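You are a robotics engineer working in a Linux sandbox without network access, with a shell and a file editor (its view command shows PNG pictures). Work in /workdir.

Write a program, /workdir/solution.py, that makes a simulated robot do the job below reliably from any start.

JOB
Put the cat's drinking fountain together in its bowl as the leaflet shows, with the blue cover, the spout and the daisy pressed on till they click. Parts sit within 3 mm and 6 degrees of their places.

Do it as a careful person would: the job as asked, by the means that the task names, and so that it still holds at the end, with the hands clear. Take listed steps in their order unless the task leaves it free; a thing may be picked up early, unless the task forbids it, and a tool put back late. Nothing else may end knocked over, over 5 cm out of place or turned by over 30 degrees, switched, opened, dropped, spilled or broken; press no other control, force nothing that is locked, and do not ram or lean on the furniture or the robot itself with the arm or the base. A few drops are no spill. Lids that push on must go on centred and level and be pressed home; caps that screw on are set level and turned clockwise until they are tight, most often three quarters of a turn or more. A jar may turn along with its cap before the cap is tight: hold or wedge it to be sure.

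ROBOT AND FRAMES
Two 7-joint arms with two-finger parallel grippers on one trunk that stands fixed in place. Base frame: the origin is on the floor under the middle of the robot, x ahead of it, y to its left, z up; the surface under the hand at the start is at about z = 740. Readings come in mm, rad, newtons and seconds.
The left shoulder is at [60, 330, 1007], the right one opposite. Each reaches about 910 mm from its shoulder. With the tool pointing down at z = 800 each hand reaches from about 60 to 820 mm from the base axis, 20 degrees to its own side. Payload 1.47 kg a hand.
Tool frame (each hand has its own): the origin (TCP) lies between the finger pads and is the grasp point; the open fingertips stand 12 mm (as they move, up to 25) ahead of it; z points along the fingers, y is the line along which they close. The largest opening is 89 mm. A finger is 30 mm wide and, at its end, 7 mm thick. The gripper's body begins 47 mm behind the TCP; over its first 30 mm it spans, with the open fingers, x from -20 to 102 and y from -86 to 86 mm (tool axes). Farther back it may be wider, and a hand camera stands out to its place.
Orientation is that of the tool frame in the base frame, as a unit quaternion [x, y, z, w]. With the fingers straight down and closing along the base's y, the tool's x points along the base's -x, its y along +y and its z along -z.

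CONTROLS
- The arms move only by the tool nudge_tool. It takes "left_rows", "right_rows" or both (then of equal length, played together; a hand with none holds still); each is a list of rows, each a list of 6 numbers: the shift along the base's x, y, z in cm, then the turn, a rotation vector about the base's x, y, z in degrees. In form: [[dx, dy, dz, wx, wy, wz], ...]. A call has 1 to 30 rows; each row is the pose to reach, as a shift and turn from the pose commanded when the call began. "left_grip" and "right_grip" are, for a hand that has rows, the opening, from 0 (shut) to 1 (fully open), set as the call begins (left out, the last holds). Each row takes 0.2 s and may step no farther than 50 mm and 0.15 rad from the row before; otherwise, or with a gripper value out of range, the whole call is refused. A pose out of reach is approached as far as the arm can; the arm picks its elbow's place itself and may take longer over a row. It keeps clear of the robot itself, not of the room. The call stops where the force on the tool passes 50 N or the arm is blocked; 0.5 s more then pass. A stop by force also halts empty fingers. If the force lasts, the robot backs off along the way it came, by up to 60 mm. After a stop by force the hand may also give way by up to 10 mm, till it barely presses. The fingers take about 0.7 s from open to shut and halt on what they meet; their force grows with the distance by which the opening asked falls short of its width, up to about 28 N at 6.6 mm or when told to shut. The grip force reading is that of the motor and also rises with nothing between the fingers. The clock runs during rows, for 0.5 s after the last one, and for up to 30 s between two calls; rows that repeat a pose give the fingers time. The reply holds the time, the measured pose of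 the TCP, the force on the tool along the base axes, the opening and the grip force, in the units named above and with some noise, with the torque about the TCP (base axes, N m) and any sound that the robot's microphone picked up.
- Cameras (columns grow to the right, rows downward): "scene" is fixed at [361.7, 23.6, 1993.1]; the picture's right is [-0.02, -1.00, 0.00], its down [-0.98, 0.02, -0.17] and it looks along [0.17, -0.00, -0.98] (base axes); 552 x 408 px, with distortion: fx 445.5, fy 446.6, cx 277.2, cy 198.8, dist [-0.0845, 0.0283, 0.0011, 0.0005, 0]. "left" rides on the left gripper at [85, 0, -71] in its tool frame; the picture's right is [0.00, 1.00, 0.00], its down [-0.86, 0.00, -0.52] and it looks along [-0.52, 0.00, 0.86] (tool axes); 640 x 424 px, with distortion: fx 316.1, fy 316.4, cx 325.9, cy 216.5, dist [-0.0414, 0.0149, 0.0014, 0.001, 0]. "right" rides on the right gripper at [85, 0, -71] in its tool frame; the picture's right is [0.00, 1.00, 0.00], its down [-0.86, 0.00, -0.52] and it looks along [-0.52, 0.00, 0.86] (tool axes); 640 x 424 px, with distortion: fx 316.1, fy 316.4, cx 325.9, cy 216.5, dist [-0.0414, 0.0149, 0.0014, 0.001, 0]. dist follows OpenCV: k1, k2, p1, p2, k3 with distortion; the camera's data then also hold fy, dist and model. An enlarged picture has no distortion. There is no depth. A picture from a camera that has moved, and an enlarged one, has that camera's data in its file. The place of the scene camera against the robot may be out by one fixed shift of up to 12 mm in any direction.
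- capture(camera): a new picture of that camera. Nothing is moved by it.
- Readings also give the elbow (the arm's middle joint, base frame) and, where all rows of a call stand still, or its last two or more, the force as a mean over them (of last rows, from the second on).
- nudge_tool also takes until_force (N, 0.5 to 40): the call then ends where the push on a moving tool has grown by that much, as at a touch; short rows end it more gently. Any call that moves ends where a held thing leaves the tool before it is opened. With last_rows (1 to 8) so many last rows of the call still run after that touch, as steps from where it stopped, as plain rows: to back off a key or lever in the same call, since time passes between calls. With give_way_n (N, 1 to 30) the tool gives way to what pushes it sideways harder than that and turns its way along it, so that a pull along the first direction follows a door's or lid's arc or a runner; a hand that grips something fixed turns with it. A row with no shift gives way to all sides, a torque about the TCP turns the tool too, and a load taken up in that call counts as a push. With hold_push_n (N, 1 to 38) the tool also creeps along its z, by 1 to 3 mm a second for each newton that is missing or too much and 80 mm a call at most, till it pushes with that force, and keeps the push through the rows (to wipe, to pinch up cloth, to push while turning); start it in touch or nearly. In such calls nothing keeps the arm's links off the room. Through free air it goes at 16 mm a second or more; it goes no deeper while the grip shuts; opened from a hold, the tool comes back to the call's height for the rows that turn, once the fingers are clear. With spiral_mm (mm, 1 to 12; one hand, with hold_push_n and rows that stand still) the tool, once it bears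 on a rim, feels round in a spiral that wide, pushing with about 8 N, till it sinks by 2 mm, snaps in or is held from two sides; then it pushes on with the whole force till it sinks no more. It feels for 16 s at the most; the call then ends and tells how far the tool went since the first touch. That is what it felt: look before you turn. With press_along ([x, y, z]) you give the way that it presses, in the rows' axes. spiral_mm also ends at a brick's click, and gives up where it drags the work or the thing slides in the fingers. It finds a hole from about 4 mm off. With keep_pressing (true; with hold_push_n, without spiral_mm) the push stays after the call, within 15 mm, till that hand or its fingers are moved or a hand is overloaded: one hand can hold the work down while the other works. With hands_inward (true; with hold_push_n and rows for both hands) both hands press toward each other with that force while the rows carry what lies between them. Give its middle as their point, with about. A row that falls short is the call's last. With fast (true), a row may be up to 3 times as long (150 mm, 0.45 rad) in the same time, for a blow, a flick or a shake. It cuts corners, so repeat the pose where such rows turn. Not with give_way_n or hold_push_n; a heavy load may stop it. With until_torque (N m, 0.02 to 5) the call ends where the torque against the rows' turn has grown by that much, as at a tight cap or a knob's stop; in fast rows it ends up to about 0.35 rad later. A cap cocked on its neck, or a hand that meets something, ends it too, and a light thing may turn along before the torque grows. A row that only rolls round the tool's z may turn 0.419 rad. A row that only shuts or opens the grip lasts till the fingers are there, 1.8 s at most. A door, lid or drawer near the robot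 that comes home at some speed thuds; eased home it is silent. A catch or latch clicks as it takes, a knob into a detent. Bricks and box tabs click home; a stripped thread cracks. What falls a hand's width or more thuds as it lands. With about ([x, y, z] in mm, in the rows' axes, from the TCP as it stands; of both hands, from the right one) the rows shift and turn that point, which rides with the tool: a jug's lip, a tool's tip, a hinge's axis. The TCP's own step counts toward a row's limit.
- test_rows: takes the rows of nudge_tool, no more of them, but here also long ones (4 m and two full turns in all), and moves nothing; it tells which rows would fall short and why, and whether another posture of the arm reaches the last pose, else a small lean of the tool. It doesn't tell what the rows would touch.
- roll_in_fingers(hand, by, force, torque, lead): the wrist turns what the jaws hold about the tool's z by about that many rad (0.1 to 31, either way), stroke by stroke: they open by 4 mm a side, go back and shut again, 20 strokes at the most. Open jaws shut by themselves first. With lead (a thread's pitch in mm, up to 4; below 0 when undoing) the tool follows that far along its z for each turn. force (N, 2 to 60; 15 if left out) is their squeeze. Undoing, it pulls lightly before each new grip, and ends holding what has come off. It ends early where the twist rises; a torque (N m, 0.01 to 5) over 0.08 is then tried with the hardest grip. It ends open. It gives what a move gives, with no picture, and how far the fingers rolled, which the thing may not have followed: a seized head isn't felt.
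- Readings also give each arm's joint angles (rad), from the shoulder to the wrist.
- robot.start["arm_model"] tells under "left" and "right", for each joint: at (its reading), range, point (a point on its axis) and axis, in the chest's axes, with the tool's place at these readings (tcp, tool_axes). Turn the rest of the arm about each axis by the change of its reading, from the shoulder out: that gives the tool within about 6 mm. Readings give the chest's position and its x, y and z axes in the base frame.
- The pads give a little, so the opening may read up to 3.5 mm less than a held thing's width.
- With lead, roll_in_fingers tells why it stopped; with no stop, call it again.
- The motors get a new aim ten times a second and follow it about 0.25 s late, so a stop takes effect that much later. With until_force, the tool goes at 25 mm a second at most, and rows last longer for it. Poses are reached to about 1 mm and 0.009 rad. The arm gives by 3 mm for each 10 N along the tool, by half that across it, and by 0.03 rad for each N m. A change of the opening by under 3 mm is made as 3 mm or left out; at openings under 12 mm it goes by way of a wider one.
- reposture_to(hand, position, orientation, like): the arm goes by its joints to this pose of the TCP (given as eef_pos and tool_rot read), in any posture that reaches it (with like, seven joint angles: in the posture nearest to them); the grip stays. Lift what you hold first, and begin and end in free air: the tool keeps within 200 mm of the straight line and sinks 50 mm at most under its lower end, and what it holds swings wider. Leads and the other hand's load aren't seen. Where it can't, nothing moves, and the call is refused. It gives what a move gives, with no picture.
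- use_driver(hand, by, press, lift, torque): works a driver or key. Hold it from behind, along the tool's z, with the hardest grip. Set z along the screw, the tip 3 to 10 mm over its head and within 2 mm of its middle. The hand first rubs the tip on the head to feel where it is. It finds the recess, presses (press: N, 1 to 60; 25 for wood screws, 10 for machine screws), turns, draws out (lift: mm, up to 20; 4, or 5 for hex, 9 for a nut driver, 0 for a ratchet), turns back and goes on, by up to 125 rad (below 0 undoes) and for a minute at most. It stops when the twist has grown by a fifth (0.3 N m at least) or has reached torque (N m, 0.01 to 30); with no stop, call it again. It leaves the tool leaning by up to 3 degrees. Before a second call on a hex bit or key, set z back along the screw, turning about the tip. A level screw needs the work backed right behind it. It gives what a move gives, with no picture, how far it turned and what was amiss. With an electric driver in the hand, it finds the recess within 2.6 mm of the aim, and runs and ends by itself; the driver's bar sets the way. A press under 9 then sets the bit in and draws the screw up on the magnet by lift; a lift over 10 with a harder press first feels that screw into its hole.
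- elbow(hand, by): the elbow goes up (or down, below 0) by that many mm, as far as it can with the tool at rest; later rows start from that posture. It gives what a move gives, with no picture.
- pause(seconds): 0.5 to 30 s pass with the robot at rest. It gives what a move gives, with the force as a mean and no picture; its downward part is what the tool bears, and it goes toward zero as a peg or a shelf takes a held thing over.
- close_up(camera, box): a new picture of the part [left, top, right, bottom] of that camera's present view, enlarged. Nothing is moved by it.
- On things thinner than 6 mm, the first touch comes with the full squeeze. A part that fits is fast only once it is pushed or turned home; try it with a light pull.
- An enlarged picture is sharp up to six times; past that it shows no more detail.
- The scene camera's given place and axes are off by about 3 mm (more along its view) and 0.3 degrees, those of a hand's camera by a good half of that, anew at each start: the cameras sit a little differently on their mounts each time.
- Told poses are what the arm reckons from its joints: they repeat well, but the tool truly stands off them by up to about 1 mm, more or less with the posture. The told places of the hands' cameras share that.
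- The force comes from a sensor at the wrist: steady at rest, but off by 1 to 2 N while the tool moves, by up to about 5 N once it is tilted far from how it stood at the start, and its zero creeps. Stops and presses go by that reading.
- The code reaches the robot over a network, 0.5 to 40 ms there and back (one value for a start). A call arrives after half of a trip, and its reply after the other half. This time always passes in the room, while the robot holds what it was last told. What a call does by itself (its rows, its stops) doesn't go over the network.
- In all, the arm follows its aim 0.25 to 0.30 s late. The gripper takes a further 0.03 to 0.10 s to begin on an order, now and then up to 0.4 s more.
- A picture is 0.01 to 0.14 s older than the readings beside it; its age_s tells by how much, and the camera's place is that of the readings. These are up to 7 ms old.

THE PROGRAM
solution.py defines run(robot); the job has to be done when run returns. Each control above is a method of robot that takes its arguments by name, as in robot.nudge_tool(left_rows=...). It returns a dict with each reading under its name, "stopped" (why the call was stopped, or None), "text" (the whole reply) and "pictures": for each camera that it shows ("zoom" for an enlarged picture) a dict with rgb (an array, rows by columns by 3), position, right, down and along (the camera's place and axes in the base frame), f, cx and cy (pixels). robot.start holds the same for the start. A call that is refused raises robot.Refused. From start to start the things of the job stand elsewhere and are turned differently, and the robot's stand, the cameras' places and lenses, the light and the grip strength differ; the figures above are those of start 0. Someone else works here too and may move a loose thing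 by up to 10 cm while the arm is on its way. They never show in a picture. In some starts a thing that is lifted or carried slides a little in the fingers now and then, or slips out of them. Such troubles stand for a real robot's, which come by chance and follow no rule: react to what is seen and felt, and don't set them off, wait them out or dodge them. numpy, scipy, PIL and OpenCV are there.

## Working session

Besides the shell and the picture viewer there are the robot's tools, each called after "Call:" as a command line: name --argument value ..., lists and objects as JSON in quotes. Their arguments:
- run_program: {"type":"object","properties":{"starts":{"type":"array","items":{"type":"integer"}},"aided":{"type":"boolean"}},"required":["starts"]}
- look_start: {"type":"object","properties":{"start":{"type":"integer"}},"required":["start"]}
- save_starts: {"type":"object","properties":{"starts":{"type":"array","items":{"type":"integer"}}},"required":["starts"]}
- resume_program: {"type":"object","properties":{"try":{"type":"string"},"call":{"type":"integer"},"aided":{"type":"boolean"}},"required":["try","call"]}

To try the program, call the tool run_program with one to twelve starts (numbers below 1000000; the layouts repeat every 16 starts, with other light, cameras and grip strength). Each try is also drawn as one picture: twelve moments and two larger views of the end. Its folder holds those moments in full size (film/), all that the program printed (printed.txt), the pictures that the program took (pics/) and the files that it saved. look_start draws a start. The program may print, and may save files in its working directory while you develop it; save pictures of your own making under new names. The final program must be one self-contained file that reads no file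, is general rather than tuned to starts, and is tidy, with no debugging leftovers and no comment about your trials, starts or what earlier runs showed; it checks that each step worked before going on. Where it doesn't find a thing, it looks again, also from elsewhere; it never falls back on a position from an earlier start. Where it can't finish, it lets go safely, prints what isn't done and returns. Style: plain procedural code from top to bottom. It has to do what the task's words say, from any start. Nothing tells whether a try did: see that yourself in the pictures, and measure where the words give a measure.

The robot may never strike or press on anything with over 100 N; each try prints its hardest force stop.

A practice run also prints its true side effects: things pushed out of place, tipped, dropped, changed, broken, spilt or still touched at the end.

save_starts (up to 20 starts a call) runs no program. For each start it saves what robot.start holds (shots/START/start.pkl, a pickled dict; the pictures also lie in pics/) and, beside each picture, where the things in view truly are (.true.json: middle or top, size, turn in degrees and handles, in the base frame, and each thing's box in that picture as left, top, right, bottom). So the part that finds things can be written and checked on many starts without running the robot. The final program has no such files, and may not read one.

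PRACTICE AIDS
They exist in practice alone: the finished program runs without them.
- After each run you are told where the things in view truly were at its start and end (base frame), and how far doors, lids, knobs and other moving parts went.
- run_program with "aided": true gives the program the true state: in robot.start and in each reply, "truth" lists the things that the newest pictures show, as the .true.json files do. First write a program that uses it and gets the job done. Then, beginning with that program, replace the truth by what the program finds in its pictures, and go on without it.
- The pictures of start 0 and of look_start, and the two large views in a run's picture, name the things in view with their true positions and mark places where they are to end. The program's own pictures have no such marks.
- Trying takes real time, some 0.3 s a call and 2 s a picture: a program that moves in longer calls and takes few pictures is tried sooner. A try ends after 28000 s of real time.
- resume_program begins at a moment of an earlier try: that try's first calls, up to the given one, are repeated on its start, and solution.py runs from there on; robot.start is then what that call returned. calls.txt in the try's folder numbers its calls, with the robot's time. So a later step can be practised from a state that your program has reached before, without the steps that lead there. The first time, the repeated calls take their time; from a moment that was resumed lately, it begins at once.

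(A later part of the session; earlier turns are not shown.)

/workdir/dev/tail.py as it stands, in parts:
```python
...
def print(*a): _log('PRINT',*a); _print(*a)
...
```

```bash
cd /workdir && cat > dev/sheet.py <<'E'
import cv2,numpy as np,glob,sys
run,a,b=sys.argv[1],int(sys.argv[2]),int(sys.argv[3]); cols=int((sys.argv[4:] or [8])[0]); w=1560//cols; h=w*424//640
fs=[f for f in sorted(glob.glob(f'/workdir/runs/{run}/pics/*_zoom.png')) if a<=int(f.split('/')[-1].split('_')[0])<=b]; ims=[]
for f in fs:
    i=cv2.resize(cv2.imread(f),(w,h),interpolation=cv2.INTER_AREA); i=np.uint8(255*(i/255.)**0.8); cv2.putText(i,f.split('/')[-1].split('_')[0],(2,14),0,0.5,(0,255,0),1); ims.append(i)
while len(ims)%cols: ims.append(0*ims[0])
cv2.imwrite('/tmp/m.png',np.vstack([np.hstack(ims[k:k+cols]) for k in range(0,len(ims),cols)])); print(len(fs))
E
python3 dev/sheet.py 051_start5024 215 385
```

```text
50
```

View /tmp/m.png

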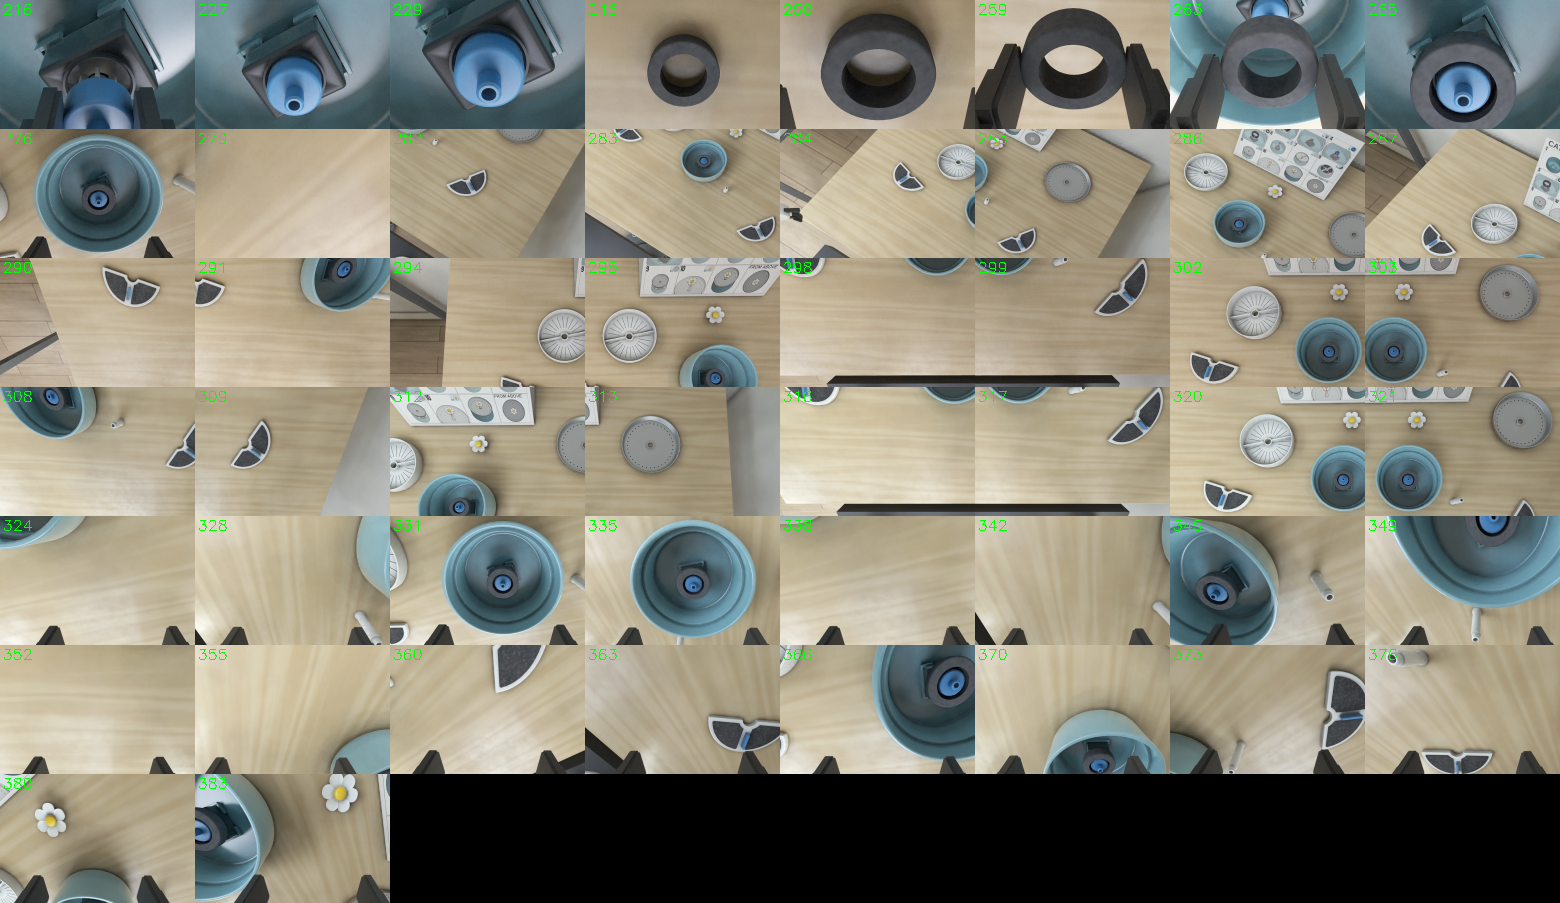

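```bash
cd /workdir; ls; wc -l src/*; cat src/g_job.py
```

```text
__pycache__
dev
keep
pics
runs
shots
solution.py
src
start0
  216 src/a_geometry.py
  172 src/b_models.py
  229 src/c_vision.py
  148 src/d_spot.py
  262 src/e_motion.py
  202 src/f_plan.py
  525 src/g_job.py
 1754 total


# ---------------------------------------------------------------- finding the parts

def leaflet(room):
    """The leaflet behind the parts, as steps that lean away from its foot."""
    rows, columns = np.nonzero(room[:300, 230:-230])
    if len(rows) < 500:
        return []
    foot, ends = 1020 - rows.max(), 450 - np.array([columns.max(), columns.min()])
    half = (ends[1] - ends[0]) / 2
    steps = [box(LIGHT, 0.55 * z, 200, -half, half, z, z + 30) for z in range(0, 270, 30)]
    model = shape(steps, [line((0, -half, 0), (200, half, 270))])
    return [(model, frame([foot, ends.mean(), TABLE]))]


def scene_view(job):
    """A plan view from the scene camera, with the arms out of its way."""
    park(job)
    eye = camera_pose(job.lenses["scene"])
    tiles = [enlarged(job, "scene", eye, grid(185 * X, 225 * Y, 1, 1) + [x, y, TABLE])
             for x in (470, 820) for y in (-430, 0, 430)]
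    return plan_view([as_picture(tile, shifted(camera_pose(tile), job.scene_shift))
                      for tile in tiles])


def hand_view(job, hand, eye):
    """A plan view from a hand's camera that swivels about this place, without the fingers."""
    use(job, hand)
    tiles = []
    for tilt in (0, 36):
        tool = turned(upright_tool(eye, 0), -tilt * Y)
        travel(job, shifted(tool, eye - (tool @ job.mounts[hand])[:3, 3]), 88)
        note(job, job.robot.pause(seconds=0.5))
        tiles += [as_picture(close_up(job, hand, [left, 0, left + 384, 254]),
                             tool_pose(job) @ job.mounts[hand]) for left in (0, 256)]
    return plan_view(tiles)


def survey(job):
    """Find every loose thing. Once one went missing, they may lie tipped.

    The scene camera will do if it looks down on the table and shows them all; else the hands
    look. A thing that none of them shows is still taken to lie where it lay.
    """
    ways = {name: rests(model)[:None if job.last_seen else 1] for name, model in MODELS.items()}
    poses = {}
    if job.scene_fit:
        poses, room = spot_things([scene_view(job)], ways, job.poses, job.placed)
    if len(poses) < len(MODELS):
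        job.scene_fit &= bool(job.placed)
        views = [hand_view(job, hand, np.array([x, y * SIDE[hand], 1250]))
                 for hand in SIDE for x, y in ((620, 280), (540, -20))]
        poses, room = spot_things(views, ways, job.poses, job.placed)
    job.poses |= poses
    if len(poses) == len(MODELS) or not job.room:
        job.room = leaflet(room)


def measure(job, name, reach, span=0, tilt=0.1, others_too=False):
    """Measure a resting thing with the hand camera; None if it isn't seen there.

    Little of it in sight allows only a small search. With others_too it may rest another
    way, and that way wins which explains the most edges.
    """
    model, pose = MODELS[name], job.poses[name]
    pictures = [look(job, name, edge_points(model, pose),
                     reach + 2 + others_too * model["height"] / 3)]
    if in_sight(job, name) < 100 and not others_too:
        reach = min(reach, 1.5)
    fits = [locate(pictures, model, pose, reach, span, tilt)]
    if others_too and (fits[0][1] < 0.7 or name in job.last_seen):
        for rest in rests(model):
            shift = (middle_of(model, pose) - middle_of(model, rest)) * [1, 1, 0]
            fits.append(locate(pictures, model, shifted(rest, shift), reach, 180, 2))
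    good = [((share - 0.48) * len(outline(pictures[0], model, seen)[0]), seen)
            for seen, share in fits if share > 0.48]
    return max(good, key=first, default=(0, None))[1]


def levelled(pose, height):
    return frame([*pose[:2, 3], height], bearing(pose[:, 0]) * Z)


def measure_stack(job, name, reach, span=0):
    """Measure a thing that is in place, and move all that is in place with it.

    Returns that move, or None if the thing isn't seen. The bowl shows its turn poorly once
    the motor is in it, so it keeps that unless the search has a span.
    """
    before, seen = job.poses[name], measure(job, name, reach, span)
    if seen is None:
        return None
    change, bowl = levelled(seen, before[2, 3]) @ inverse(before), job.poses["bowl"]
    for other in job.placed:
        job.poses[other] = change @ job.poses[other]
    if not span:
        job.poses["bowl"][:3, :3] = bowl[:3, :3]
    job.measured_by = job.hand
    return change


def hover(job, point, height, gap, hands=SIDE, turns=range(-90, 91, 15)):
    """Bring a hand over a point; returns the tool's pose with the fingertips on that point."""
    options = []
    for hand in hands:
        now, outward = wrist(hand, tool_pose(job, hand)), bearing(point - shoulder(hand))
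        for turn in turns:
            for tilt in range(0, 49, 8):
                tool = turned(upright_tool(point, outward + turn), tilt * heading(outward - 90))
                tool = backed(tool, tip(gap))
                cost = posture_cost(hand, tool, 8) + tilt / 2 + (hand != job.hand)
                options.append((cost + abs(turn - now) / 100, hand, tool))
    cost, hand, tool = min(options, key=first)
    if cost == np.inf:
        raise RuntimeError("a thing lies out of reach")
    use(job, hand)
    travel(job, raised(hand, tool, height), gap)
    return tool


def search_round(job, name, place):
    """Look round a place from two sides with a hand camera, for a thing that lies anyhow."""
    pictures = []
    for turn in (-50, 50):
        hover(job, place, 120, 88, turns=[turn])
        pictures.append(look(job, name, [place], 100 + MODELS[name]["radius"] / 2))
    pose, agree = locate_fallen(pictures, MODELS[name], place, obstacles(job, name))
    if agree > 0.5:
        job.poses[name] = pose


def find(job, name):
    """Find a thing from high over the table, or else from close by, place after place."""
    survey(job)
    last = job.last_seen.get(name, FAR * Z)
    if name in job.poses and length(middle_of(MODELS[name], job.poses[name]) - last) > 15:
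        return
    job.poses.pop(name, None)
    bowl = job.poses["bowl"][:3, 3] if job.placed else FAR * Y
    table = [np.array([x, y, TABLE]) for x in (420, 590, 760) for y in range(-425, 426, 170)]
    for place in [last, bowl, *sorted(table, key=lambda place: length(place - last))]:
        if length(place) < FAR:
            height = 60 if length((place - bowl)[:2]) < 70 else 15
            attempt(job, search_round, name, np.r_[place[:2], TABLE + height])
        if name in job.poses:
            return
    raise LookupError(f"the {name} can't be found")


def find_bowl(job):
    """Measure the bowl with a hand camera, and by it how far the scene camera is out."""
    rough = job.poses["bowl"]
    hover(job, apply(rough, 90 * Z), 75, 88)
    pose = measure(job, "bowl", 20, 90)
    if pose is None:
        miss(job, "bowl", "isn't where it was seen")
    job.scene_shift = (pose - rough)[:3, 3] * [1, 1, 0]
    job.poses = {name: shifted(old, job.scene_shift) for name, old in job.poses.items()}
    job.room = [(model, shifted(old, job.scene_shift)) for model, old in job.room]
    job.poses["bowl"], job.measured_by = levelled(pose, TABLE), job.hand
    job.placed.append("bowl")


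def find_stack(job, hand):
    """Measure the bowl, or what covers it, with this hand; it may have been moved."""
    name = [name for name in ("bowl", "tray", "dish") if name in job.placed][-1]
    for height, reach, span in ((75, 5, 0), (160, 110, 0), (75, 8, 90)):
        hover(job, apply(job.poses["bowl"], 90 * Z), height, 88, [hand])
        if measure_stack(job, name, reach, span) is not None and reach < 10:
            return
    job.measured_by = None
    raise RuntimeError("the bowl can't be found")


# ---------------------------------------------------------------- taking a part

def plan_for(job, name):
    """A move to the part's seat if that is due and one move does it, else to a better place.

    There it is to rest as upright as it can. If no grip of its own fits, it is moved as it lies.
    """
    model, pose = MODELS[name], job.poses[name]
    plan = name == list(MODELS)[len(job.placed)] and plan_move(job, name, seats(job, name))
    for anyhow in (False, True):
        for rest in sorted(rests(model), key=lambda rest: abs(lean(rest) - anyhow * lean(pose))):
            plan = plan or plan_move(
                job, name, free_places(job, name, middle_of(model, pose), rest), anyhow)
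    if not plan:
        miss(job, name, "can't be taken where it seems to lie")
    return plan


def shut_in_by(job, name):
    """A later part that can be taken now, but no more once this one is in place."""
    after = SimpleNamespace(**vars(job))
    after.poses = job.poses | {name: seats(job, name).poses[0]}
    for other in job.poses:
        if other not in job.placed + [name] and not can_take(after, other) and can_take(job, other):
            return other


def see_again(job, name, reach, span):
    flat = lean(job.poses[name]) < 2 and job.poses[name][2, 3] < TABLE + 3
    if flat:
        job.poses[name] = levelled(job.poses[name], TABLE)
    pose = measure(job, name, reach, span, 0.1 if flat else 2, others_too=span > 90)
    if pose is None:
        miss(job, name, "is no longer where it was")
    job.poses[name] = pose


def squeezed(model, in_hand, factor):
    """The model of a soft part that is narrowed by this factor between the fingers."""
    way, edges = in_hand[1, :3], model["edges"].copy()
    for columns in (slice(0, 3), slice(3, 6)):
        edges[:, columns] += min(0, factor - 1) * np.outer(edges[:, columns] @ way, way)
    return dict(model, edges=edges)


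def take(job, name):
    """Go to a part, measure it, and grip it. Returns the plan that this was done by."""
    model = MODELS[name]
    for reach, span in ((24 if name in job.last_seen else 14, 180), (4, 4)):
        plan = plan_for(job, name)
        hold = inverse(job.poses[name]) @ plan.tool
        if plan.hand != job.measured_by and not plan.aside:
            find_stack(job, plan.hand)
        use(job, plan.hand)
        travel(job, backed(plan.tool, 30), plan.grip["open"])
        if reach < 10:
            job.tried.append(plan.tool)
            approach(job, backed(plan.tool, 30))
        see_again(job, name, reach, span)
    tool = job.poses[name] @ hold
    settle(job, backed(tool, 30))
    glide(job, tool, 2, until_force=4)
    if length((tool_pose(job) - tool)[:3, 3]) > 2.5:
        glide(job, backed(tool, 30))
        raise RuntimeError(f"the fingers met something beside the {name}")
    set_gap(job, plan.grip["ask"])
    if not max(1, plan.grip["ask"] - 4) < read(job, "finger_gap") < plan.grip["open"] - 3:
        set_gap(job, plan.grip["open"])
        glide(job, backed(tool, 30))
        raise RuntimeError(f"the fingers missed the {name}")
    in_hand = inverse(tool_pose(job)) @ job.poses[name]
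    in_hand[1, 3] = inverse(hold)[1, 3]
    job.held, job.tried = SimpleNamespace(name=name, model=model, pose=in_hand, grip=plan.grip), []
    return plan


def measure_held(job):
    """See how the part sits in the fingers; it may have slid, swung or drooped.

    A part that is held by its rim is seen at so flat an angle that only a clear change counts.
    """
    held, model = job.held, job.held.model
    pictures = [look(job, held.name, edge_points(model, tool_pose(job) @ held.pose), 8)]
    if len(outline(pictures[0], model, tool_pose(job) @ held.pose)[0]) < 30:
        return
    if model.get("soft"):
        model = squeezed(model, held.pose, read(job, "finger_gap") / (held.grip["width"] - 1.6))
    tool = tool_pose(job)
    expected, across = tool @ held.pose, tool[:3, 1]
    level = unit(np.cross(Z, across))
    axes = np.array([level, across, np.cross(level, across)]).T
    pivot = apply(inverse(held.pose), (tip(held.grip["width"]) - held.grip["depth"]) * Z)
    by_rim = abs(middle_of(model, held.pose)[1]) > 50
    droop = 5 if by_rim else 1
    pose, share = fit(pictures, model, expected, [0.8, 0.3, 0.5, 0.6 * droop, 2, 0.8], expected,
                      axes, pivot)
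    swung = [turned(expected, axes @ [3 * sag, swing, 0], apply(expected, pivot))
             for sag in range(1 - droop, droop) for swing in sorted(range(-24, 25, 2), key=abs)]
    slid = search_edges(pictures, model, swung, grid(axes[:, 0], axes[:, 2], 9, 1), 1)
    for reach in (2.5, 1.5):
        slid, better = fit(pictures, model, slid, [1.2, 0.3, 4, droop, 8, 0.8], expected,
                           axes, pivot, reach)
    if better > share + (0.18 if by_rim else 0.08):
        pose, share = slid, better
    if share < 0.35:
        raise RuntimeError(f"the {held.name} doesn't sit in the fingers as it should")
    moved = length(edge_points(model, pose) - edge_points(model, expected)).max()
    if moved > 1.2 or not by_rim:
        held.pose = inverse(tool) @ pose


# ---------------------------------------------------------------- putting it down

def choose_goal(job, goals):
    held = job.held
    choice = puttings(job, job.hand, held.name, inverse(held.pose), held.grip["open"], goals)
    return cheapest(choice)[1]


def carrying(job, goal, height=0):
    """The tool's pose that has the held part this high over the goal."""
    return shifted(goal, height * Z) @ inverse(job.held.pose)


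def height_over(job, goal):
    middle = job.held.model["middle"]
    return (apply(tool_pose(job) @ job.held.pose, middle) - apply(goal, middle))[2]


def lower(job, goal, below):
    """Lower the held part gently till it touches; returns how high over the goal it is."""
    glide(job, carrying(job, goal, -below), 1, until_force=3)
    return height_over(job, goal)


def let_go(job):
    held, job.held = job.held, None
    job.poses[held.name] = tool_pose(job) @ held.pose
    set_gap(job, held.grip["open"])
    glide(job, backed(tool_pose(job), 30), 6)


def set_down(job, goal):
    """Stand the held part on the table."""
    name = job.held.name
    travel(job, carrying(job, goal))
    glide(job, carrying(job, goal, 12), 5, until_force=5)
    lower(job, goal, 8)
    let_go(job)
    job.poses[name] = goal


def line_up(job, goal, reach):
    """Measure the held part and what it goes on, and return the goal moved to suit."""
    measure_held(job)
    base = job.held.model["on"][0]
    change = measure_stack(job, base, reach) if in_sight(job, base) >= 15 else None
    if change is None and reach > 2 and in_sight(job, base) >= 100:
        job.measured_by = None
        raise RuntimeError("the bowl is no longer where it was")
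    return goal if change is None else change @ goal


def ease_in(job, goal):
    """Lower the held part onto its seat, feeling round where it catches. Tells if it is down."""
    model, aim, height = job.held.model, goal, height_over(job, goal)
    for angle in range(0, 1000, 137):
        settle(job, carrying(job, aim, height), 0.3)
        free, start, height = read(job, "force"), height, lower(job, aim, 2)
        if height > model["slack"] and model.get("tight"):
            send(job, np.zeros((2, 6)), hold_push_n=8, spiral_mm=2, press_along=[0, 0, -1])
            height = height_over(job, goal)
        if height < model["slack"]:
            return True
        side = (read(job, "force") - free) * [1, 1, 0]
        if length(side) > 0.8 and not model.get("tight"):
            aim = shifted(aim, 0.7 * unit(side))
        elif start - height < 4:
            aim = shifted(goal, 1.5 * heading(angle))
        height += 3
        glide(job, shifted(tool_pose(job), 3 * Z))
        measure_held(job)
    return False


def put_in(job, goal):
    """Carry the held part to its seat, ease it in and let go."""
    name, entry = job.held.name, job.held.model["entry"]
    travel(job, carrying(job, goal, entry + 45))
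    goal = line_up(job, goal, 4)
    for height in [entry + 7] + [entry - 7] * (entry > 30):
        settle(job, carrying(job, goal, height_over(job, goal)))
        approach(job, carrying(job, goal, height))
        goal = line_up(job, goal, 1.5)
    if not ease_in(job, goal):
        raise RuntimeError(f"the {name} doesn't go into its place")
    let_go(job)
    job.poses[name] = goal


def press(job, tool, clicks):
    """Press with the fingertips till so many parts have clicked, or the force is at its limit.

    The arm gives way outward as it pushes, so each step also draws it in and undoes
    the drift and the side force of the last one.
    """
    approach(job, shifted(tool, 6 * Z))
    settle(job, shifted(tool, 6 * Z))
    free = read(job, "force")
    glide(job, shifted(tool, -3 * Z), 0.7, until_force=2)
    inward, sent = unit((shoulder(job.hand) - tool[:3, 3]) * [1, 1, 0]), np.zeros(6)
    for _ in range(30):
        now, force = tool_pose(job), read(job, "force") - free
        if job.clicks >= clicks or force[2] > 42:
            break
        down = 2.5 if force[2] < 36 else 1.5
        aside = ((tool - now)[:3, 3] + 0.25 * force) * [1, 1, 0]
        row = np.r_[np.clip(aside, -2, 2) + down * (0.45 * inward - Z), turn_between(now, tool) / 2]
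        sent += row
        if not send(job, [row / 2, row, row, row]):
            break
    send(job, [(np.r_[3 * Z, 0, 0, 0] - sent) * k / 8 for k in range(1, 9)])
    glide(job, shifted(tool_pose(job), 25 * Z))


def in_place(job, name):
    """Whether the part, as last measured, sits in its seat."""
    model, pose = MODELS[name], job.poses[name]
    for seat in seats(job, name).poses:
        off = middle_of(model, pose) - middle_of(model, seat)
        turn = length(turn_between(seat, pose))
        if not model["period"] or model.get("spins"):
            turn = lean(pose)
        if length(off[:2]) < 2.6 and abs(off[2]) < 3 and turn < 5:
            return True
    return False


def check_seat(job, name):
    """Look whether the part sits in its place, and click it home if it is one that clicks."""
    model, base = MODELS[name], MODELS[name]["on"][-1]
    level, gap = model.get("press", (model["height"], 70))
    top = apply(job.poses[name], model["middle"] * [1, 1, 0] + level * Z)
    tool = hover(job, top, 100 if model["wide"] else 55, max(gap, 50))
    change = measure_stack(job, base, 4) if in_sight(job, base) >= 15 else None
    if change is not None:
        job.poses[name] = change @ job.poses[name]
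    seen = measure(job, name, 5, 30, tilt=2)
    if seen is None:
        miss(job, name, "isn't in its place")
    job.poses[name] = seen
    if not in_place(job, name):
        raise RuntimeError(f"the {name} sits askew")
    job.poses[name] = levelled(seen, TABLE + model["seat"])
    job.placed.append(name)
    clicks = sum("press" in MODELS[other] for other in job.placed)
    for _ in range(3):
        if "press" in model and job.clicks < clicks:
            set_gap(job, gap)
            tool[:3, 3] = apply(job.poses[name], level * Z)
            press(job, backed(tool, tip(gap)), clicks)


def put_aside(job):
    """Set the held part down on the table, as nearly upright as the hand can."""
    held = job.held
    near = middle_of(held.model, tool_pose(job) @ held.pose)
    for rest in sorted(rests(held.model), key=lean):
        goal = choose_goal(job, free_places(job, held.name, near, rest))
        if goal is not None:
            return set_down(job, goal)
    now = tool_pose(job) @ held.pose
    set_down(job, shifted(now, (TABLE - undersides(held.model, now)[:, 2].min()) * Z))


def fit_part(job, name):
    """One go at a part: to its seat, or to a place from which it can get there."""
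    if job.held:
        put_aside(job)
    for other in MODELS:
        if other not in job.poses:
            find(job, other)
    if name == "bowl":
        return find_bowl(job)
    if in_place(job, name):
        return check_seat(job, name)
    name = shut_in_by(job, name) or name
    plan = take(job, name)
    travel(job, tool_pose(job))
    measure_held(job)
    goal = None if plan.aside else choose_goal(job, seats(job, name))
    if goal is None:
        put_aside(job)
    else:
        put_in(job, goal)
        check_seat(job, name)


# ---------------------------------------------------------------- the job

def new_job(robot):
    job = SimpleNamespace(robot=robot, reading=robot.start, lenses=robot.start["pictures"],
                          mounts={}, poses={}, last_seen={}, placed=[], room=[], tried=[], clicks=0,
                          hand=None, held=None, measured_by=None, scene_shift=np.zeros(3))
    for hand in SIDE:
        job.mounts[hand] = inverse(tool_pose(job, hand)) @ camera_pose(job.lenses[hand])
    job.scene_fit = job.lenses["scene"]["along"][2] < -0.85
    return job


def get_ready(job, hand):
    """Bring an arm into a known posture and measure its camera."""
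    use(job, hand)
    unwind(job)
    calibrate(job, hand)


def attempt(job, step, *arguments):
    """Do a step, and report it if it goes wrong."""
    try:
        step(job, *arguments)
    except (RuntimeError, ValueError, job.robot.Refused) as trouble:
        print(f"Setback: {trouble}.")


def assemble(job):
    """Fit the parts in the leaflet's order, each with several goes, up to one that fails."""
    for name in MODELS:
        for _ in range(14):
            if name not in job.placed:
                attempt(job, fit_part, name)
        if name not in job.placed:
            raise LookupError(f"the {name} didn't get into its place")


def run(robot):
    job = new_job(robot)
    for hand in SIDE:
        attempt(job, get_ready, hand)
    try:
        assemble(job)
    except LookupError as trouble:
        print(f"Giving up: {trouble}.")
    if job.held:
        attempt(job, put_aside)
    attempt(job, park)
    undone = [f"the {name} is not in place" for name in MODELS if name not in job.placed]
    if job.clicks < sum("press" in MODELS[name] for name in job.placed):
        undone.append("not every click was heard")
    print("Not done: " + "; ".join(undone) + "." if undone else "The fountain is together.")
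```

```bash
cd /workdir; cat src/e_motion.py src/c_vision.py
```

```text
# ---------------------------------------------------------------- moving
# The job holds the robot, its last reading, the clicks heard, the poses of the things,
# the names of those that are in place, the hand at work and what that hand holds.
# A step that goes wrong raises RuntimeError.

SIDE = {"left": 1, "right": -1}


def shoulder(hand):
    return np.array([60.0, 330 * SIDE[hand], 1007])


def upright_tool(position, camera):
    """The tool pointing down, with its camera toward this bearing."""
    return frame(position, (camera + 180) * Z) @ DOWN


def tilt_of(tool):
    return upright_turn(-tool[:3, 2])


def camera_bearing(tool):
    """The bearing of the hand's camera, once the tool is set upright."""
    x, z = tool[..., :3, 0], tool[..., :3, 2]
    return bearing(x * (1 - z[..., 2:]) + z * x[..., 2:])


def wrist(hand, tool):
    """How far the wrist is turned from the middle of its range."""
    return wrap(camera_bearing(tool) - bearing(tool[..., :3, 3] - shoulder(hand)))


def stretch(hand, tool):
    """How far the wrist is from the shoulder; 649 with the arm straight."""
    axis = tool[..., :3, 2]
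    arm = tool[..., :3, 3] - 247 * axis - shoulder(hand)
    return np.hypot((arm * axis).sum(-1), length(np.cross(arm, axis)) - 76)


def raised(hand, tool, rise):
    """The pose raised, and drawn in as far as it takes to keep it in reach."""
    high = shifted(tool, rise * Z)
    excess = max(0, stretch(hand, high) - max(636, min(644, stretch(hand, tool))))
    return shifted(high, excess * unit((shoulder(hand) - tool[:3, 3]) * [1, 1, 0]))


def read(job, name, hand=None):
    return np.array(job.reading[f"{hand or job.hand}_{name}"], float)


def tool_pose(job, hand=None):
    pose = frame(read(job, "eef_pos", hand))
    pose[:3, :3] = Rotation.from_quat(read(job, "tool_rot", hand)).as_matrix()
    return pose


def listen(job, reply):
    """Count the parts that click home, less those that pop off again."""
    sounds = " ".join(re.findall(r"heard.*", reply["text"]))
    job.clicks += len(re.findall(r"snap|click", sounds)) - sounds.count("pop")
    return reply


def note(job, reply):
    """Keep a reply; tells whether its call ran to the end."""
    job.reading = listen(job, reply)
    if job.held and read(job, "finger_gap") < 1:
        lose(job)
    return not reply["stopped"]


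def miss(job, name, how):
    """Give up a thing's pose, and keep it only as a place to search round."""
    job.last_seen[name] = middle_of(MODELS[name], job.poses.pop(name))
    raise RuntimeError(f"the {name} {how}")


def lose(job):
    held, job.held = job.held, None
    job.poses[held.name] = tool_pose(job) @ held.pose
    miss(job, held.name, "slipped out of the fingers")


def send(job, rows, gap=None, **guards):
    """Play rows of shifts in mm and turns in degrees."""
    guards[job.hand + "_rows"] = (np.array(rows) / [10, 10, 10, 1, 1, 1]).tolist()
    if gap is not None:
        guards[job.hand + "_grip"] = float(min(1, gap / FULLY_OPEN))
    return note(job, job.robot.nudge_tool(**guards))


def set_gap(job, gap):
    """Move the fingers. A soft part that gives between them may cut the call short."""
    if not send(job, np.zeros((4, 6)), gap):
        send(job, np.zeros((4, 6)), gap)


def follow(job, poses, gap=None, **guards):
    start, poses = tool_pose(job), poses + poses[-1:] * 2
    for done in range(0, len(poses), 30):
        some = poses[done:done + 30]
        rows = [[*(pose - start)[:3, 3], *turn_between(start, pose)] for pose in some]
        if not send(job, rows, None if done else gap, **guards):
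            return False
        start = some[-1]
    return True


def path(hand, start, end, step, ease=False):
    """Poses on a straight line, turning the way that keeps the wrist in its range."""
    shift, lean_by = (end - start)[:3, 3], tilt_of(end) - tilt_of(start)
    swing = wrap(bearing(end[:3, 3] - shoulder(hand)) - bearing(start[:3, 3] - shoulder(hand)))
    turn = wrist(hand, end) - wrist(hand, start) + swing
    count = max(length(shift) / step, np.hypot(turn, length(lean_by)) / 7.5)
    shares = np.linspace(0, 1, int(count * (1.6 if ease else 1)) + 2)[1:]
    return [turned(upright_tool(start[:3, 3] + s * shift, camera_bearing(start) + s * turn),
                   tilt_of(start) + s * lean_by)
            for s in (np.sin(shares * np.pi / 2) ** 2 if ease else shares)]


def glide(job, tool, step=10, gap=None, **guards):
    return follow(job, path(job.hand, tool_pose(job), tool, step), gap, **guards)


def settle(job, tool, margin=0.5):
    """Correct the last fraction of a millimetre, in free air."""
    for _ in range(3):
        now = tool_pose(job)
        if length((tool - now)[:2, 3]) < margin and length(turn_between(now, tool)) < margin:
            return
        glide(job, tool, 4)
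    if length((tool - tool_pose(job))[:3, 3]) > 2:
        raise RuntimeError("the arm falls short of its aim")


def approach(job, tool):
    """Go to a pose near other things, ready to stop at a touch."""
    if not any(glide(job, tool, 5, until_force=5) for _ in range(2)):
        raise RuntimeError("the hand met something on its way")
    settle(job, tool, 1.5)


def overhead(job, tool):
    """The pose raised till the hand, with what it holds, clears all things."""
    points, held = hand_points(40), job.held
    if held:
        points = np.vstack([points, edge_points(held.model, held.pose)])
    top = max([TABLE + 90] + [edge_points(MODELS[name], pose)[:, 2].max()
                              for name, pose in job.poses.items()
                              if not (held and name == held.name)])
    return raised(job.hand, tool, max(0, top + 18 - apply(tool, points)[:, 2].min()))


def unwind(job):
    """Bring the arm, from high over the table, into a posture that is far from its limits."""
    tool = upright_tool([430, 300 * SIDE[job.hand], 1010], -60 * SIDE[job.hand])
    note(job, job.robot.reposture_to(
        hand=job.hand, position=tool[:3, 3].tolist(), like=[0.3, -0.5, -0.4, 2.4, -0.2, 1.25, -1.0],
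        orientation=Rotation.from_matrix(tool[:3, :3]).as_quat().tolist()))


def travel(job, tool, gap=None):
    """Rise clear of all things and go to over this pose.

    A soft part that gives in the grip can stop the arm as a lost one does, so look at it.
    """
    step = 28 if job.held else 45
    for go in range(3):
        now = tool_pose(job)
        high, end = overhead(job, now), overhead(job, tool)
        risen = high[2, 3] < now[2, 3] + 1 or follow(job, path(job.hand, now, high, step / 2, True))
        if risen and follow(job, path(job.hand, tool_pose(job), end, step, True), gap):
            if go or length((tool_pose(job) - end)[:3, 3]) < 10:
                return
            glide(job, raised(job.hand, tool_pose(job), 80))
            unwind(job)
        elif job.held and "left the tool" in job.reading["stopped"]:
            measure_held(job)
        else:
            break
    raise RuntimeError("the hand was stopped on its way")


def rest_pose(hand):
    return upright_tool([200, 490 * SIDE[hand], 1000], 49 * SIDE[hand])


def park(job):
    if job.hand:
        travel(job, rest_pose(job.hand))
    job.hand = None


def use(job, hand):
    """Work with this hand, with the other one out of the way."""
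    if hand != job.hand:
        park(job)
    job.hand = hand


# ---------------------------------------------------------------- looking

def whole_view(job, camera, pose, others=()):
    """The camera's whole field of view from this pose, to work out what it would show."""
    lens = job.lenses[camera]
    return dict(rgb=lens["rgb"], pose=pose, f=lens["f"], middle=[lens["cx"], lens["cy"]],
                others=others)


def close_up(job, camera, corners):
    reply = job.robot.close_up(camera=camera, box=[int(value) for value in corners])
    return listen(job, reply)["pictures"]["zoom"]


def enlarged(job, camera, pose, points):
    """The data of a picture that just holds these points, for a camera at this pose."""
    view = whole_view(job, camera, pose)
    size, pixels = np.array(view["rgb"].shape[1::-1]), project(view, points)
    low, high = np.clip([pixels.min(0) - 6, pixels.max(0) + 6], 0, size)
    span = size * np.clip(np.max((high - low) / size), 1 / 6, 1)
    corner = np.clip((low + high - span) / 2, 0, size - span)
    return close_up(job, camera, [*corner, *(corner + span)])


def in_the_way(job, name):
    """All that may hide this thing from the working hand's camera."""
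    held, tool = job.held and job.held.name, tool_pose(job)
    things = [(MODELS[other], pose) for other, pose in job.poses.items()
              if other not in (name, held) and length((pose - tool)[:2, 3]) < 260]
    if held and held != name:
        things.append((job.held.model, tool @ job.held.pose))
    return things + [(fingers(read(job, "finger_gap")), tool)]


def in_sight(job, name):
    """How many points of a thing's edges the working hand's camera has in sight."""
    view = whole_view(job, job.hand, tool_pose(job) @ job.mounts[job.hand], in_the_way(job, name))
    return len(outline(view, MODELS[name], job.poses[name])[0])


def look(job, name, points, margin):
    """A picture of these points of a thing from the working hand, once that is at rest."""
    note(job, job.robot.pause(seconds=0.5))
    camera = tool_pose(job) @ job.mounts[job.hand]
    points = np.vstack(points + grid(X, Y, 1, 1)[:, None] * margin)
    return as_picture(enlarged(job, job.hand, camera, points), camera, in_the_way(job, name))


def calibrate(job, hand):
    """Find how the camera really sits on its hand, from the fingers in its picture."""
    for camera in (-40, 20, -100):
        travel(job, upright_tool([520, 300 * SIDE[hand], 930], camera * SIDE[hand]), 36)
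        model = fingers(read(job, "finger_gap"))
        picture = dict(look(job, None, edge_points(model, tool_pose(job)), 6), others=())
        tool = tool_pose(job)
        rough = search_edges([picture], model, [tool], grid(X, Y, 8, 0.5), 0.5)
        seen, share = fit([picture], model, rough, [2, 2, 2, 0.2, 0.2, 0.2], expected=tool)
        if share > 0.7:
            job.mounts[hand] = inverse(seen) @ picture["pose"]
            return


# ---------------------------------------------------------------- measuring in pictures

def camera_pose(data):
    pose = frame(data["position"])
    pose[:3, :3] = Rotation.from_matrix(
        np.array([data["right"], data["down"], data["along"]]).T).as_matrix()
    return pose


def contrast(slope, level):
    """Edge strength from 0 to 1, for a slope in grey values per pixel at this brightness."""
    square = (slope / (0.9 + 0.012 * level)) ** 2
    return square / (square + 1)


def as_picture(data, pose, others=()):
    """A picture from this pose, with the things that may hide what is looked for.

    Its field holds each edge as a vector at twice its angle.
    """
    rgb = np.float32(data["rgb"])
    smooth = cv2.GaussianBlur(rgb, (0, 0), 1.5)
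    dx, dy = (cv2.Sobel(smooth, -1, 1 - k, k, scale=0.125) for k in (0, 1))
    double = np.dstack([(dx * dx - dy * dy).mean(2), (2 * dx * dy).mean(2)])
    field = unit(double) * contrast(np.sqrt(length(double)), smooth.mean(2))[..., None]
    return dict(rgb=rgb, smooth=cv2.GaussianBlur(rgb, (0, 0), 1.0), fields={0: np.float32(field)},
                pose=pose, f=data["f"], middle=np.array([data["cx"], data["cy"]]), others=others)


def project(picture, points):
    seen = (points - picture["pose"][:3, 3]) @ picture["pose"][:3, :3]
    return seen[..., :2] / np.maximum(seen[..., 2:], 1) * picture["f"] + picture["middle"]


def pixels_per_mm(picture, point):
    return picture["f"] / max((point - picture["pose"][:3, 3]) @ picture["pose"][:3, 2], 30)


def within(picture, pixels, border=0):
    size = np.array(picture["rgb"].shape[1::-1])
    return np.all((pixels >= border) & (pixels <= size - 1 - border), -1)


def sample(image, pixels):
    """The image's values at pixels given as rows by columns by two."""
    return cv2.remap(image, np.float32(pixels), None, cv2.INTER_LINEAR,
                     borderMode=cv2.BORDER_REPLICATE)


def outline(picture, model, pose):
    """The points of the model's edges that the camera sees, and the way across each."""
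    eye, edges = picture["pose"][:3, 3], model["edges"]
    points, along, radius = apply(pose, edges[:, :3]), edges[:, 3:6] @ pose[:3, :3].T, edges[:, 6:]
    side = np.cross(along, eye - points)
    share = np.clip(radius / np.maximum(length(side), 1e-6)[:, None], -1, 1)
    side = unit(side)
    points = points + radius * (side * np.sqrt(1 - share ** 2) + np.cross(side, along) * share)
    pixels = project(picture, points)
    ahead = project(picture, points + along) - pixels
    keep = (within(picture, pixels, 4) & (np.abs(share[:, 0]) < 1)
            & (length(ahead) > 0.3 * pixels_per_mm(picture, pose[:3, 3]))
            & unhidden(eye, points, [(model, pose)], -0.2)
            & unhidden(eye, points, picture["others"], 1.2))
    return points[keep], unit(ahead[keep])[:, ::-1] * [1, -1]


def agreement(picture, model, pose, shifts, step):
    """For each shift of the pose, how well the model's edges agree with the picture's."""
    points, across = outline(picture, model, pose)
    if len(points) < 15:
        return np.zeros(len(shifts))
    if step not in picture["fields"]:
        blur = max(0.7, 0.5 * step * pixels_per_mm(picture, pose[:3, 3]))
        field = cv2.GaussianBlur(picture["fields"][0], (0, 0), blur)
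        picture["fields"][step] = field * float(max(1, 0.5 * blur))
    some = np.linspace(0, len(points) - 1, min(len(points), 300 if len(shifts) < 900 else 120))
    a, b = across[some.astype(int)].T
    pixels = project(picture, points[some.astype(int)] + shifts[:, None])
    agree = (sample(picture["fields"][step], pixels) * np.c_[a * a - b * b, 2 * a * b]).sum(-1)
    return (np.minimum(agree, 1) * within(picture, pixels)).mean(1)


def best_shift(pictures, model, pose, shifts, step):
    """The best agreement with the pictures among these shifts, and the pose shifted so."""
    scores = np.mean([agreement(picture, model, pose, shifts, step) for picture in pictures], 0)
    return scores.max(), shifted(pose, shifts[scores.argmax()]) if scores.max() > 0 else pose


def search_edges(pictures, model, poses, shifts, step):
    """Of these poses, each with all shifts, the one that agrees best with the pictures."""
    return max((best_shift(pictures, model, pose, shifts, step) for pose in poses), key=first)[1]


def nearest_edges(picture, pixels, across, reach):
    """How many pixels across from each of these an edge lies, and how clear it is."""
    steps = np.arange(-int(reach) - 3, int(reach) + 4)
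    rays = pixels[:, None] + steps[:, None] * across[:, None]
    along = across[:, None, ::-1] * [1, -1]
    profile = np.mean([sample(picture["smooth"], rays + k * along) for k in (-2, 0, 2)], 0)
    slope = length(profile[:, 2:] - profile[:, :-2]) / (2 * np.sqrt(3))
    before, here, after = slope[:, :-2], slope[:, 1:-1], slope[:, 2:]
    clear = contrast(here, profile[:, 2:-2].mean(2)) * (here >= before) * (here > after)
    best = (clear * here ** 0.3 * np.exp(-(steps[2:-2] / reach) ** 2)).argmax(1)
    pick = np.arange(len(best)), best
    between = (after - before)[pick] / np.maximum(2 * (2 * here - before - after)[pick], 1e-6)
    return steps[2:-2][best] + np.clip(between, -0.5, 0.5), clear[pick]


def misfits(picture, model, pose, axes, about, window):
    """A row for each visible edge point: how far off the picture's edge lies, how clear that
    is, and how shifts along the axes, turns about them and a change of size move the point."""
    points, across = outline(picture, model, pose)
    if not len(points):
        return np.zeros((0, 9))
    pixels = project(picture, points)
    moves = [*axes.T, *[np.cross(np.radians(axis), points - about) for axis in axes.T],
             (points - middle_of(model, pose)) / model["size"]]
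    effects = [((project(picture, points + move / 10) - pixels) * across).sum(1) * 10
               for move in moves]
    return np.array([*nearest_edges(picture, pixels, across, window), *effects]).T


def fit(pictures, model, pose, doubt, expected=None, axes=np.eye(3), pivot=None, reach=1.5):
    """Move the pose till the model's edges lie on those in the pictures.

    Doubt tells how far it may be from the expected pose, along these axes and about them
    at the pivot. Blur may make the thing look a little larger or smaller than it is.
    Returns the pose and the share of the visible edges that were found.
    """
    expected = pose if expected is None else expected
    pivot = model["middle"] if pivot is None else pivot
    stiffness, share = np.diag(1 / np.square([*doubt, 0.2])), 0.0
    for narrowing in (1, 0.7, 0.5, 0.35, 0.25, 0.25):
        scale, about = pixels_per_mm(pictures[0], middle_of(model, pose)), apply(pose, pivot)
        window, noise = max(2.5, reach * narrowing * scale), 0.3 + 0.08 * scale
        rows = np.vstack([misfits(one, model, pose, axes, about, window) for one in pictures])
        if len(rows) < 15:
            return pose, 0.0
        offsets, clear, effect, change = rows[:, 0], rows[:, 1], rows[:, 2:], np.zeros(7)
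        strayed = np.r_[(about - apply(expected, pivot)) @ axes,
                        turn_between(expected, pose) @ axes, 0]
        for softness in (1, 0.6, 0.4, 0.3):
            misfit = (offsets - effect @ change) / max(noise, softness * window)
            weight = clear / (1 + misfit ** 2) ** 2 * min(1, 40 / len(rows)) / noise ** 2
            change = np.linalg.solve(effect.T * weight @ effect + stiffness,
                                     effect.T * weight @ offsets - stiffness @ strayed)
        pose = shifted(turned(pose, axes @ change[3:6], about), axes @ change[:3])
        share = np.mean((clear > 0.5) & (np.abs(offsets - effect @ change) < 0.8 + 0.2 * scale))
    return pose, share


def turns_of(model, pose, step, span=180):
    """The pose turned about the vertical in steps, as far as that makes a difference."""
    period = model["period"] if abs(pose[2, 2]) > 0.99 else 360
    count = int(min(span, period / 2) / step)
    middle = middle_of(model, pose)
    return [turned(pose, k * step * Z, middle) for k in sorted(range(-count, count + 1), key=abs)]


def locate(pictures, model, pose, reach, span=0, tilt=0.1):
    """Find a resting thing up to reach from this pose, and turned by up to span.

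    Through a lens that is a little off, a wide thing seems nearer or farther than it is.
    Where its height is known, it is then fitted freely and slid back along the line of sight.
    """
    while reach > 1:
        step = max(0.5, reach / 8)
        turn = min(10, 80 * step / model["radius"])
        pose = search_edges(pictures, model, turns_of(model, pose, turn, span),
                            grid(X, Y, reach, step), step)
        reach, span = 1.5 * step, min(span, turn)
    yaw = 3 if model["period"] or lean(pose) > 10 else 0.01
    seen, share = fit(pictures, model, pose, [2, 2, 0.3 + 0.3 * tilt, tilt, tilt, yaw], reach=1)
    if model["wide"] and tilt < 1 and share < 0.65:
        free = fit(pictures, model, pose, [3, 3, 3, tilt, tilt, yaw], reach=5)[0]
        free, better = fit(pictures, model, free, [2, 2, 2, tilt, tilt, yaw])
        sight = middle_of(model, free) - pictures[0]["pose"][:3, 3]
        if better > share + 0.1:
            return shifted(free, sight * (pose - free)[2, 3] / sight[2]), better
    return seen, share


def fallen_poses(model, turn):
    """The thing turned every way that it may come to lie, in steps of this angle."""
    return [frame(turn=angle * heading(towards)) @ frame(turn=spin * Z) @ frame(-model["middle"])
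            for angle in np.arange(0, 45 if model["wide"] else 185, turn)
            for towards in np.arange(0, 360, turn / max(np.sin(np.radians(angle)), 0.01))
            for spin in np.arange(0, model["period"] or 1, turn)]


def new_edges(picture):
    """The picture without the edges of the things that are known."""
    bare, unknown = dict(picture, others=()), np.ones(picture["rgb"].shape[:2], np.float32)
    for model, pose in picture["others"]:
        model = dict(model, edges=np.vstack([model["edges"], *model.get("creases", [])]))
        for column, row in project(bare, outline(bare, model, pose)[0]):
            cv2.circle(unknown, (round(column), round(row)), 7, 0, -1)
    return dict(bare, fields={0: picture["fields"][0] * unknown[..., None]})


def locate_fallen(pictures, model, place, things):
    """Find a thing that lies anyhow near this place, on the table or on these things.

    Returns the pose and how well its edges agree with those that nothing else explains.
    """
    floor, sky = grid(X, Y, 200, 2) + [*place[:2], TABLE], place + 1e5 * Z
    hits = np.min([first_hits(*thing, sky, floor).min(0) for thing in things], 0, initial=1)
    tops = np.float32(sky[2] + hits * (TABLE - sky[2])).reshape(201, 201).T
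    step = np.clip(model["size"] / 10, 2.5, 5)
    plain, shifts, rough = [new_edges(one) for one in pictures], grid(X, Y, 85, step), []
    for pose in fallen_poses(model, np.degrees(2.4 * step / model["size"])):
        points = undersides(model, pose)[::len(model["edges"]) // 60]
        cells = (points[:, :2] + shifts[:, None, :2]) / 2 + 100
        for support in [tops, cv2.erode(tops, np.ones((9, 9)))] if model["wide"] else [tops]:
            shifts[:, 2] = (sample(support, cells) - points[:, 2]).max(1) - place[2]
            rough.append(best_shift(plain, model, shifted(pose, place), shifts, step))
    nearby = np.vstack([grid(X, Y, step, step / 2) + k * step * Z for k in range(-2, 3)])
    fine = [(0.0, None)]
    for _, pose in sorted(rough, key=first)[-40:]:
        pose = search_edges(plain, model, [pose], nearby, step / 2)
        for reach in (1.5 * step, step, 1.5):
            pose = fit(pictures, model, pose, [3, 3, 3, 8, 8, 8], reach=reach)[0]
            sunk = max(0, TABLE - undersides(model, pose)[:, 2].min())
            if sunk < 6:
                agree = best_shift(plain, model, pose, np.zeros((1, 3)), 0.5)[0]
                fine.append((agree, shifted(pose, sunk * Z)))
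    return max(fine, key=first)[::-1]
```

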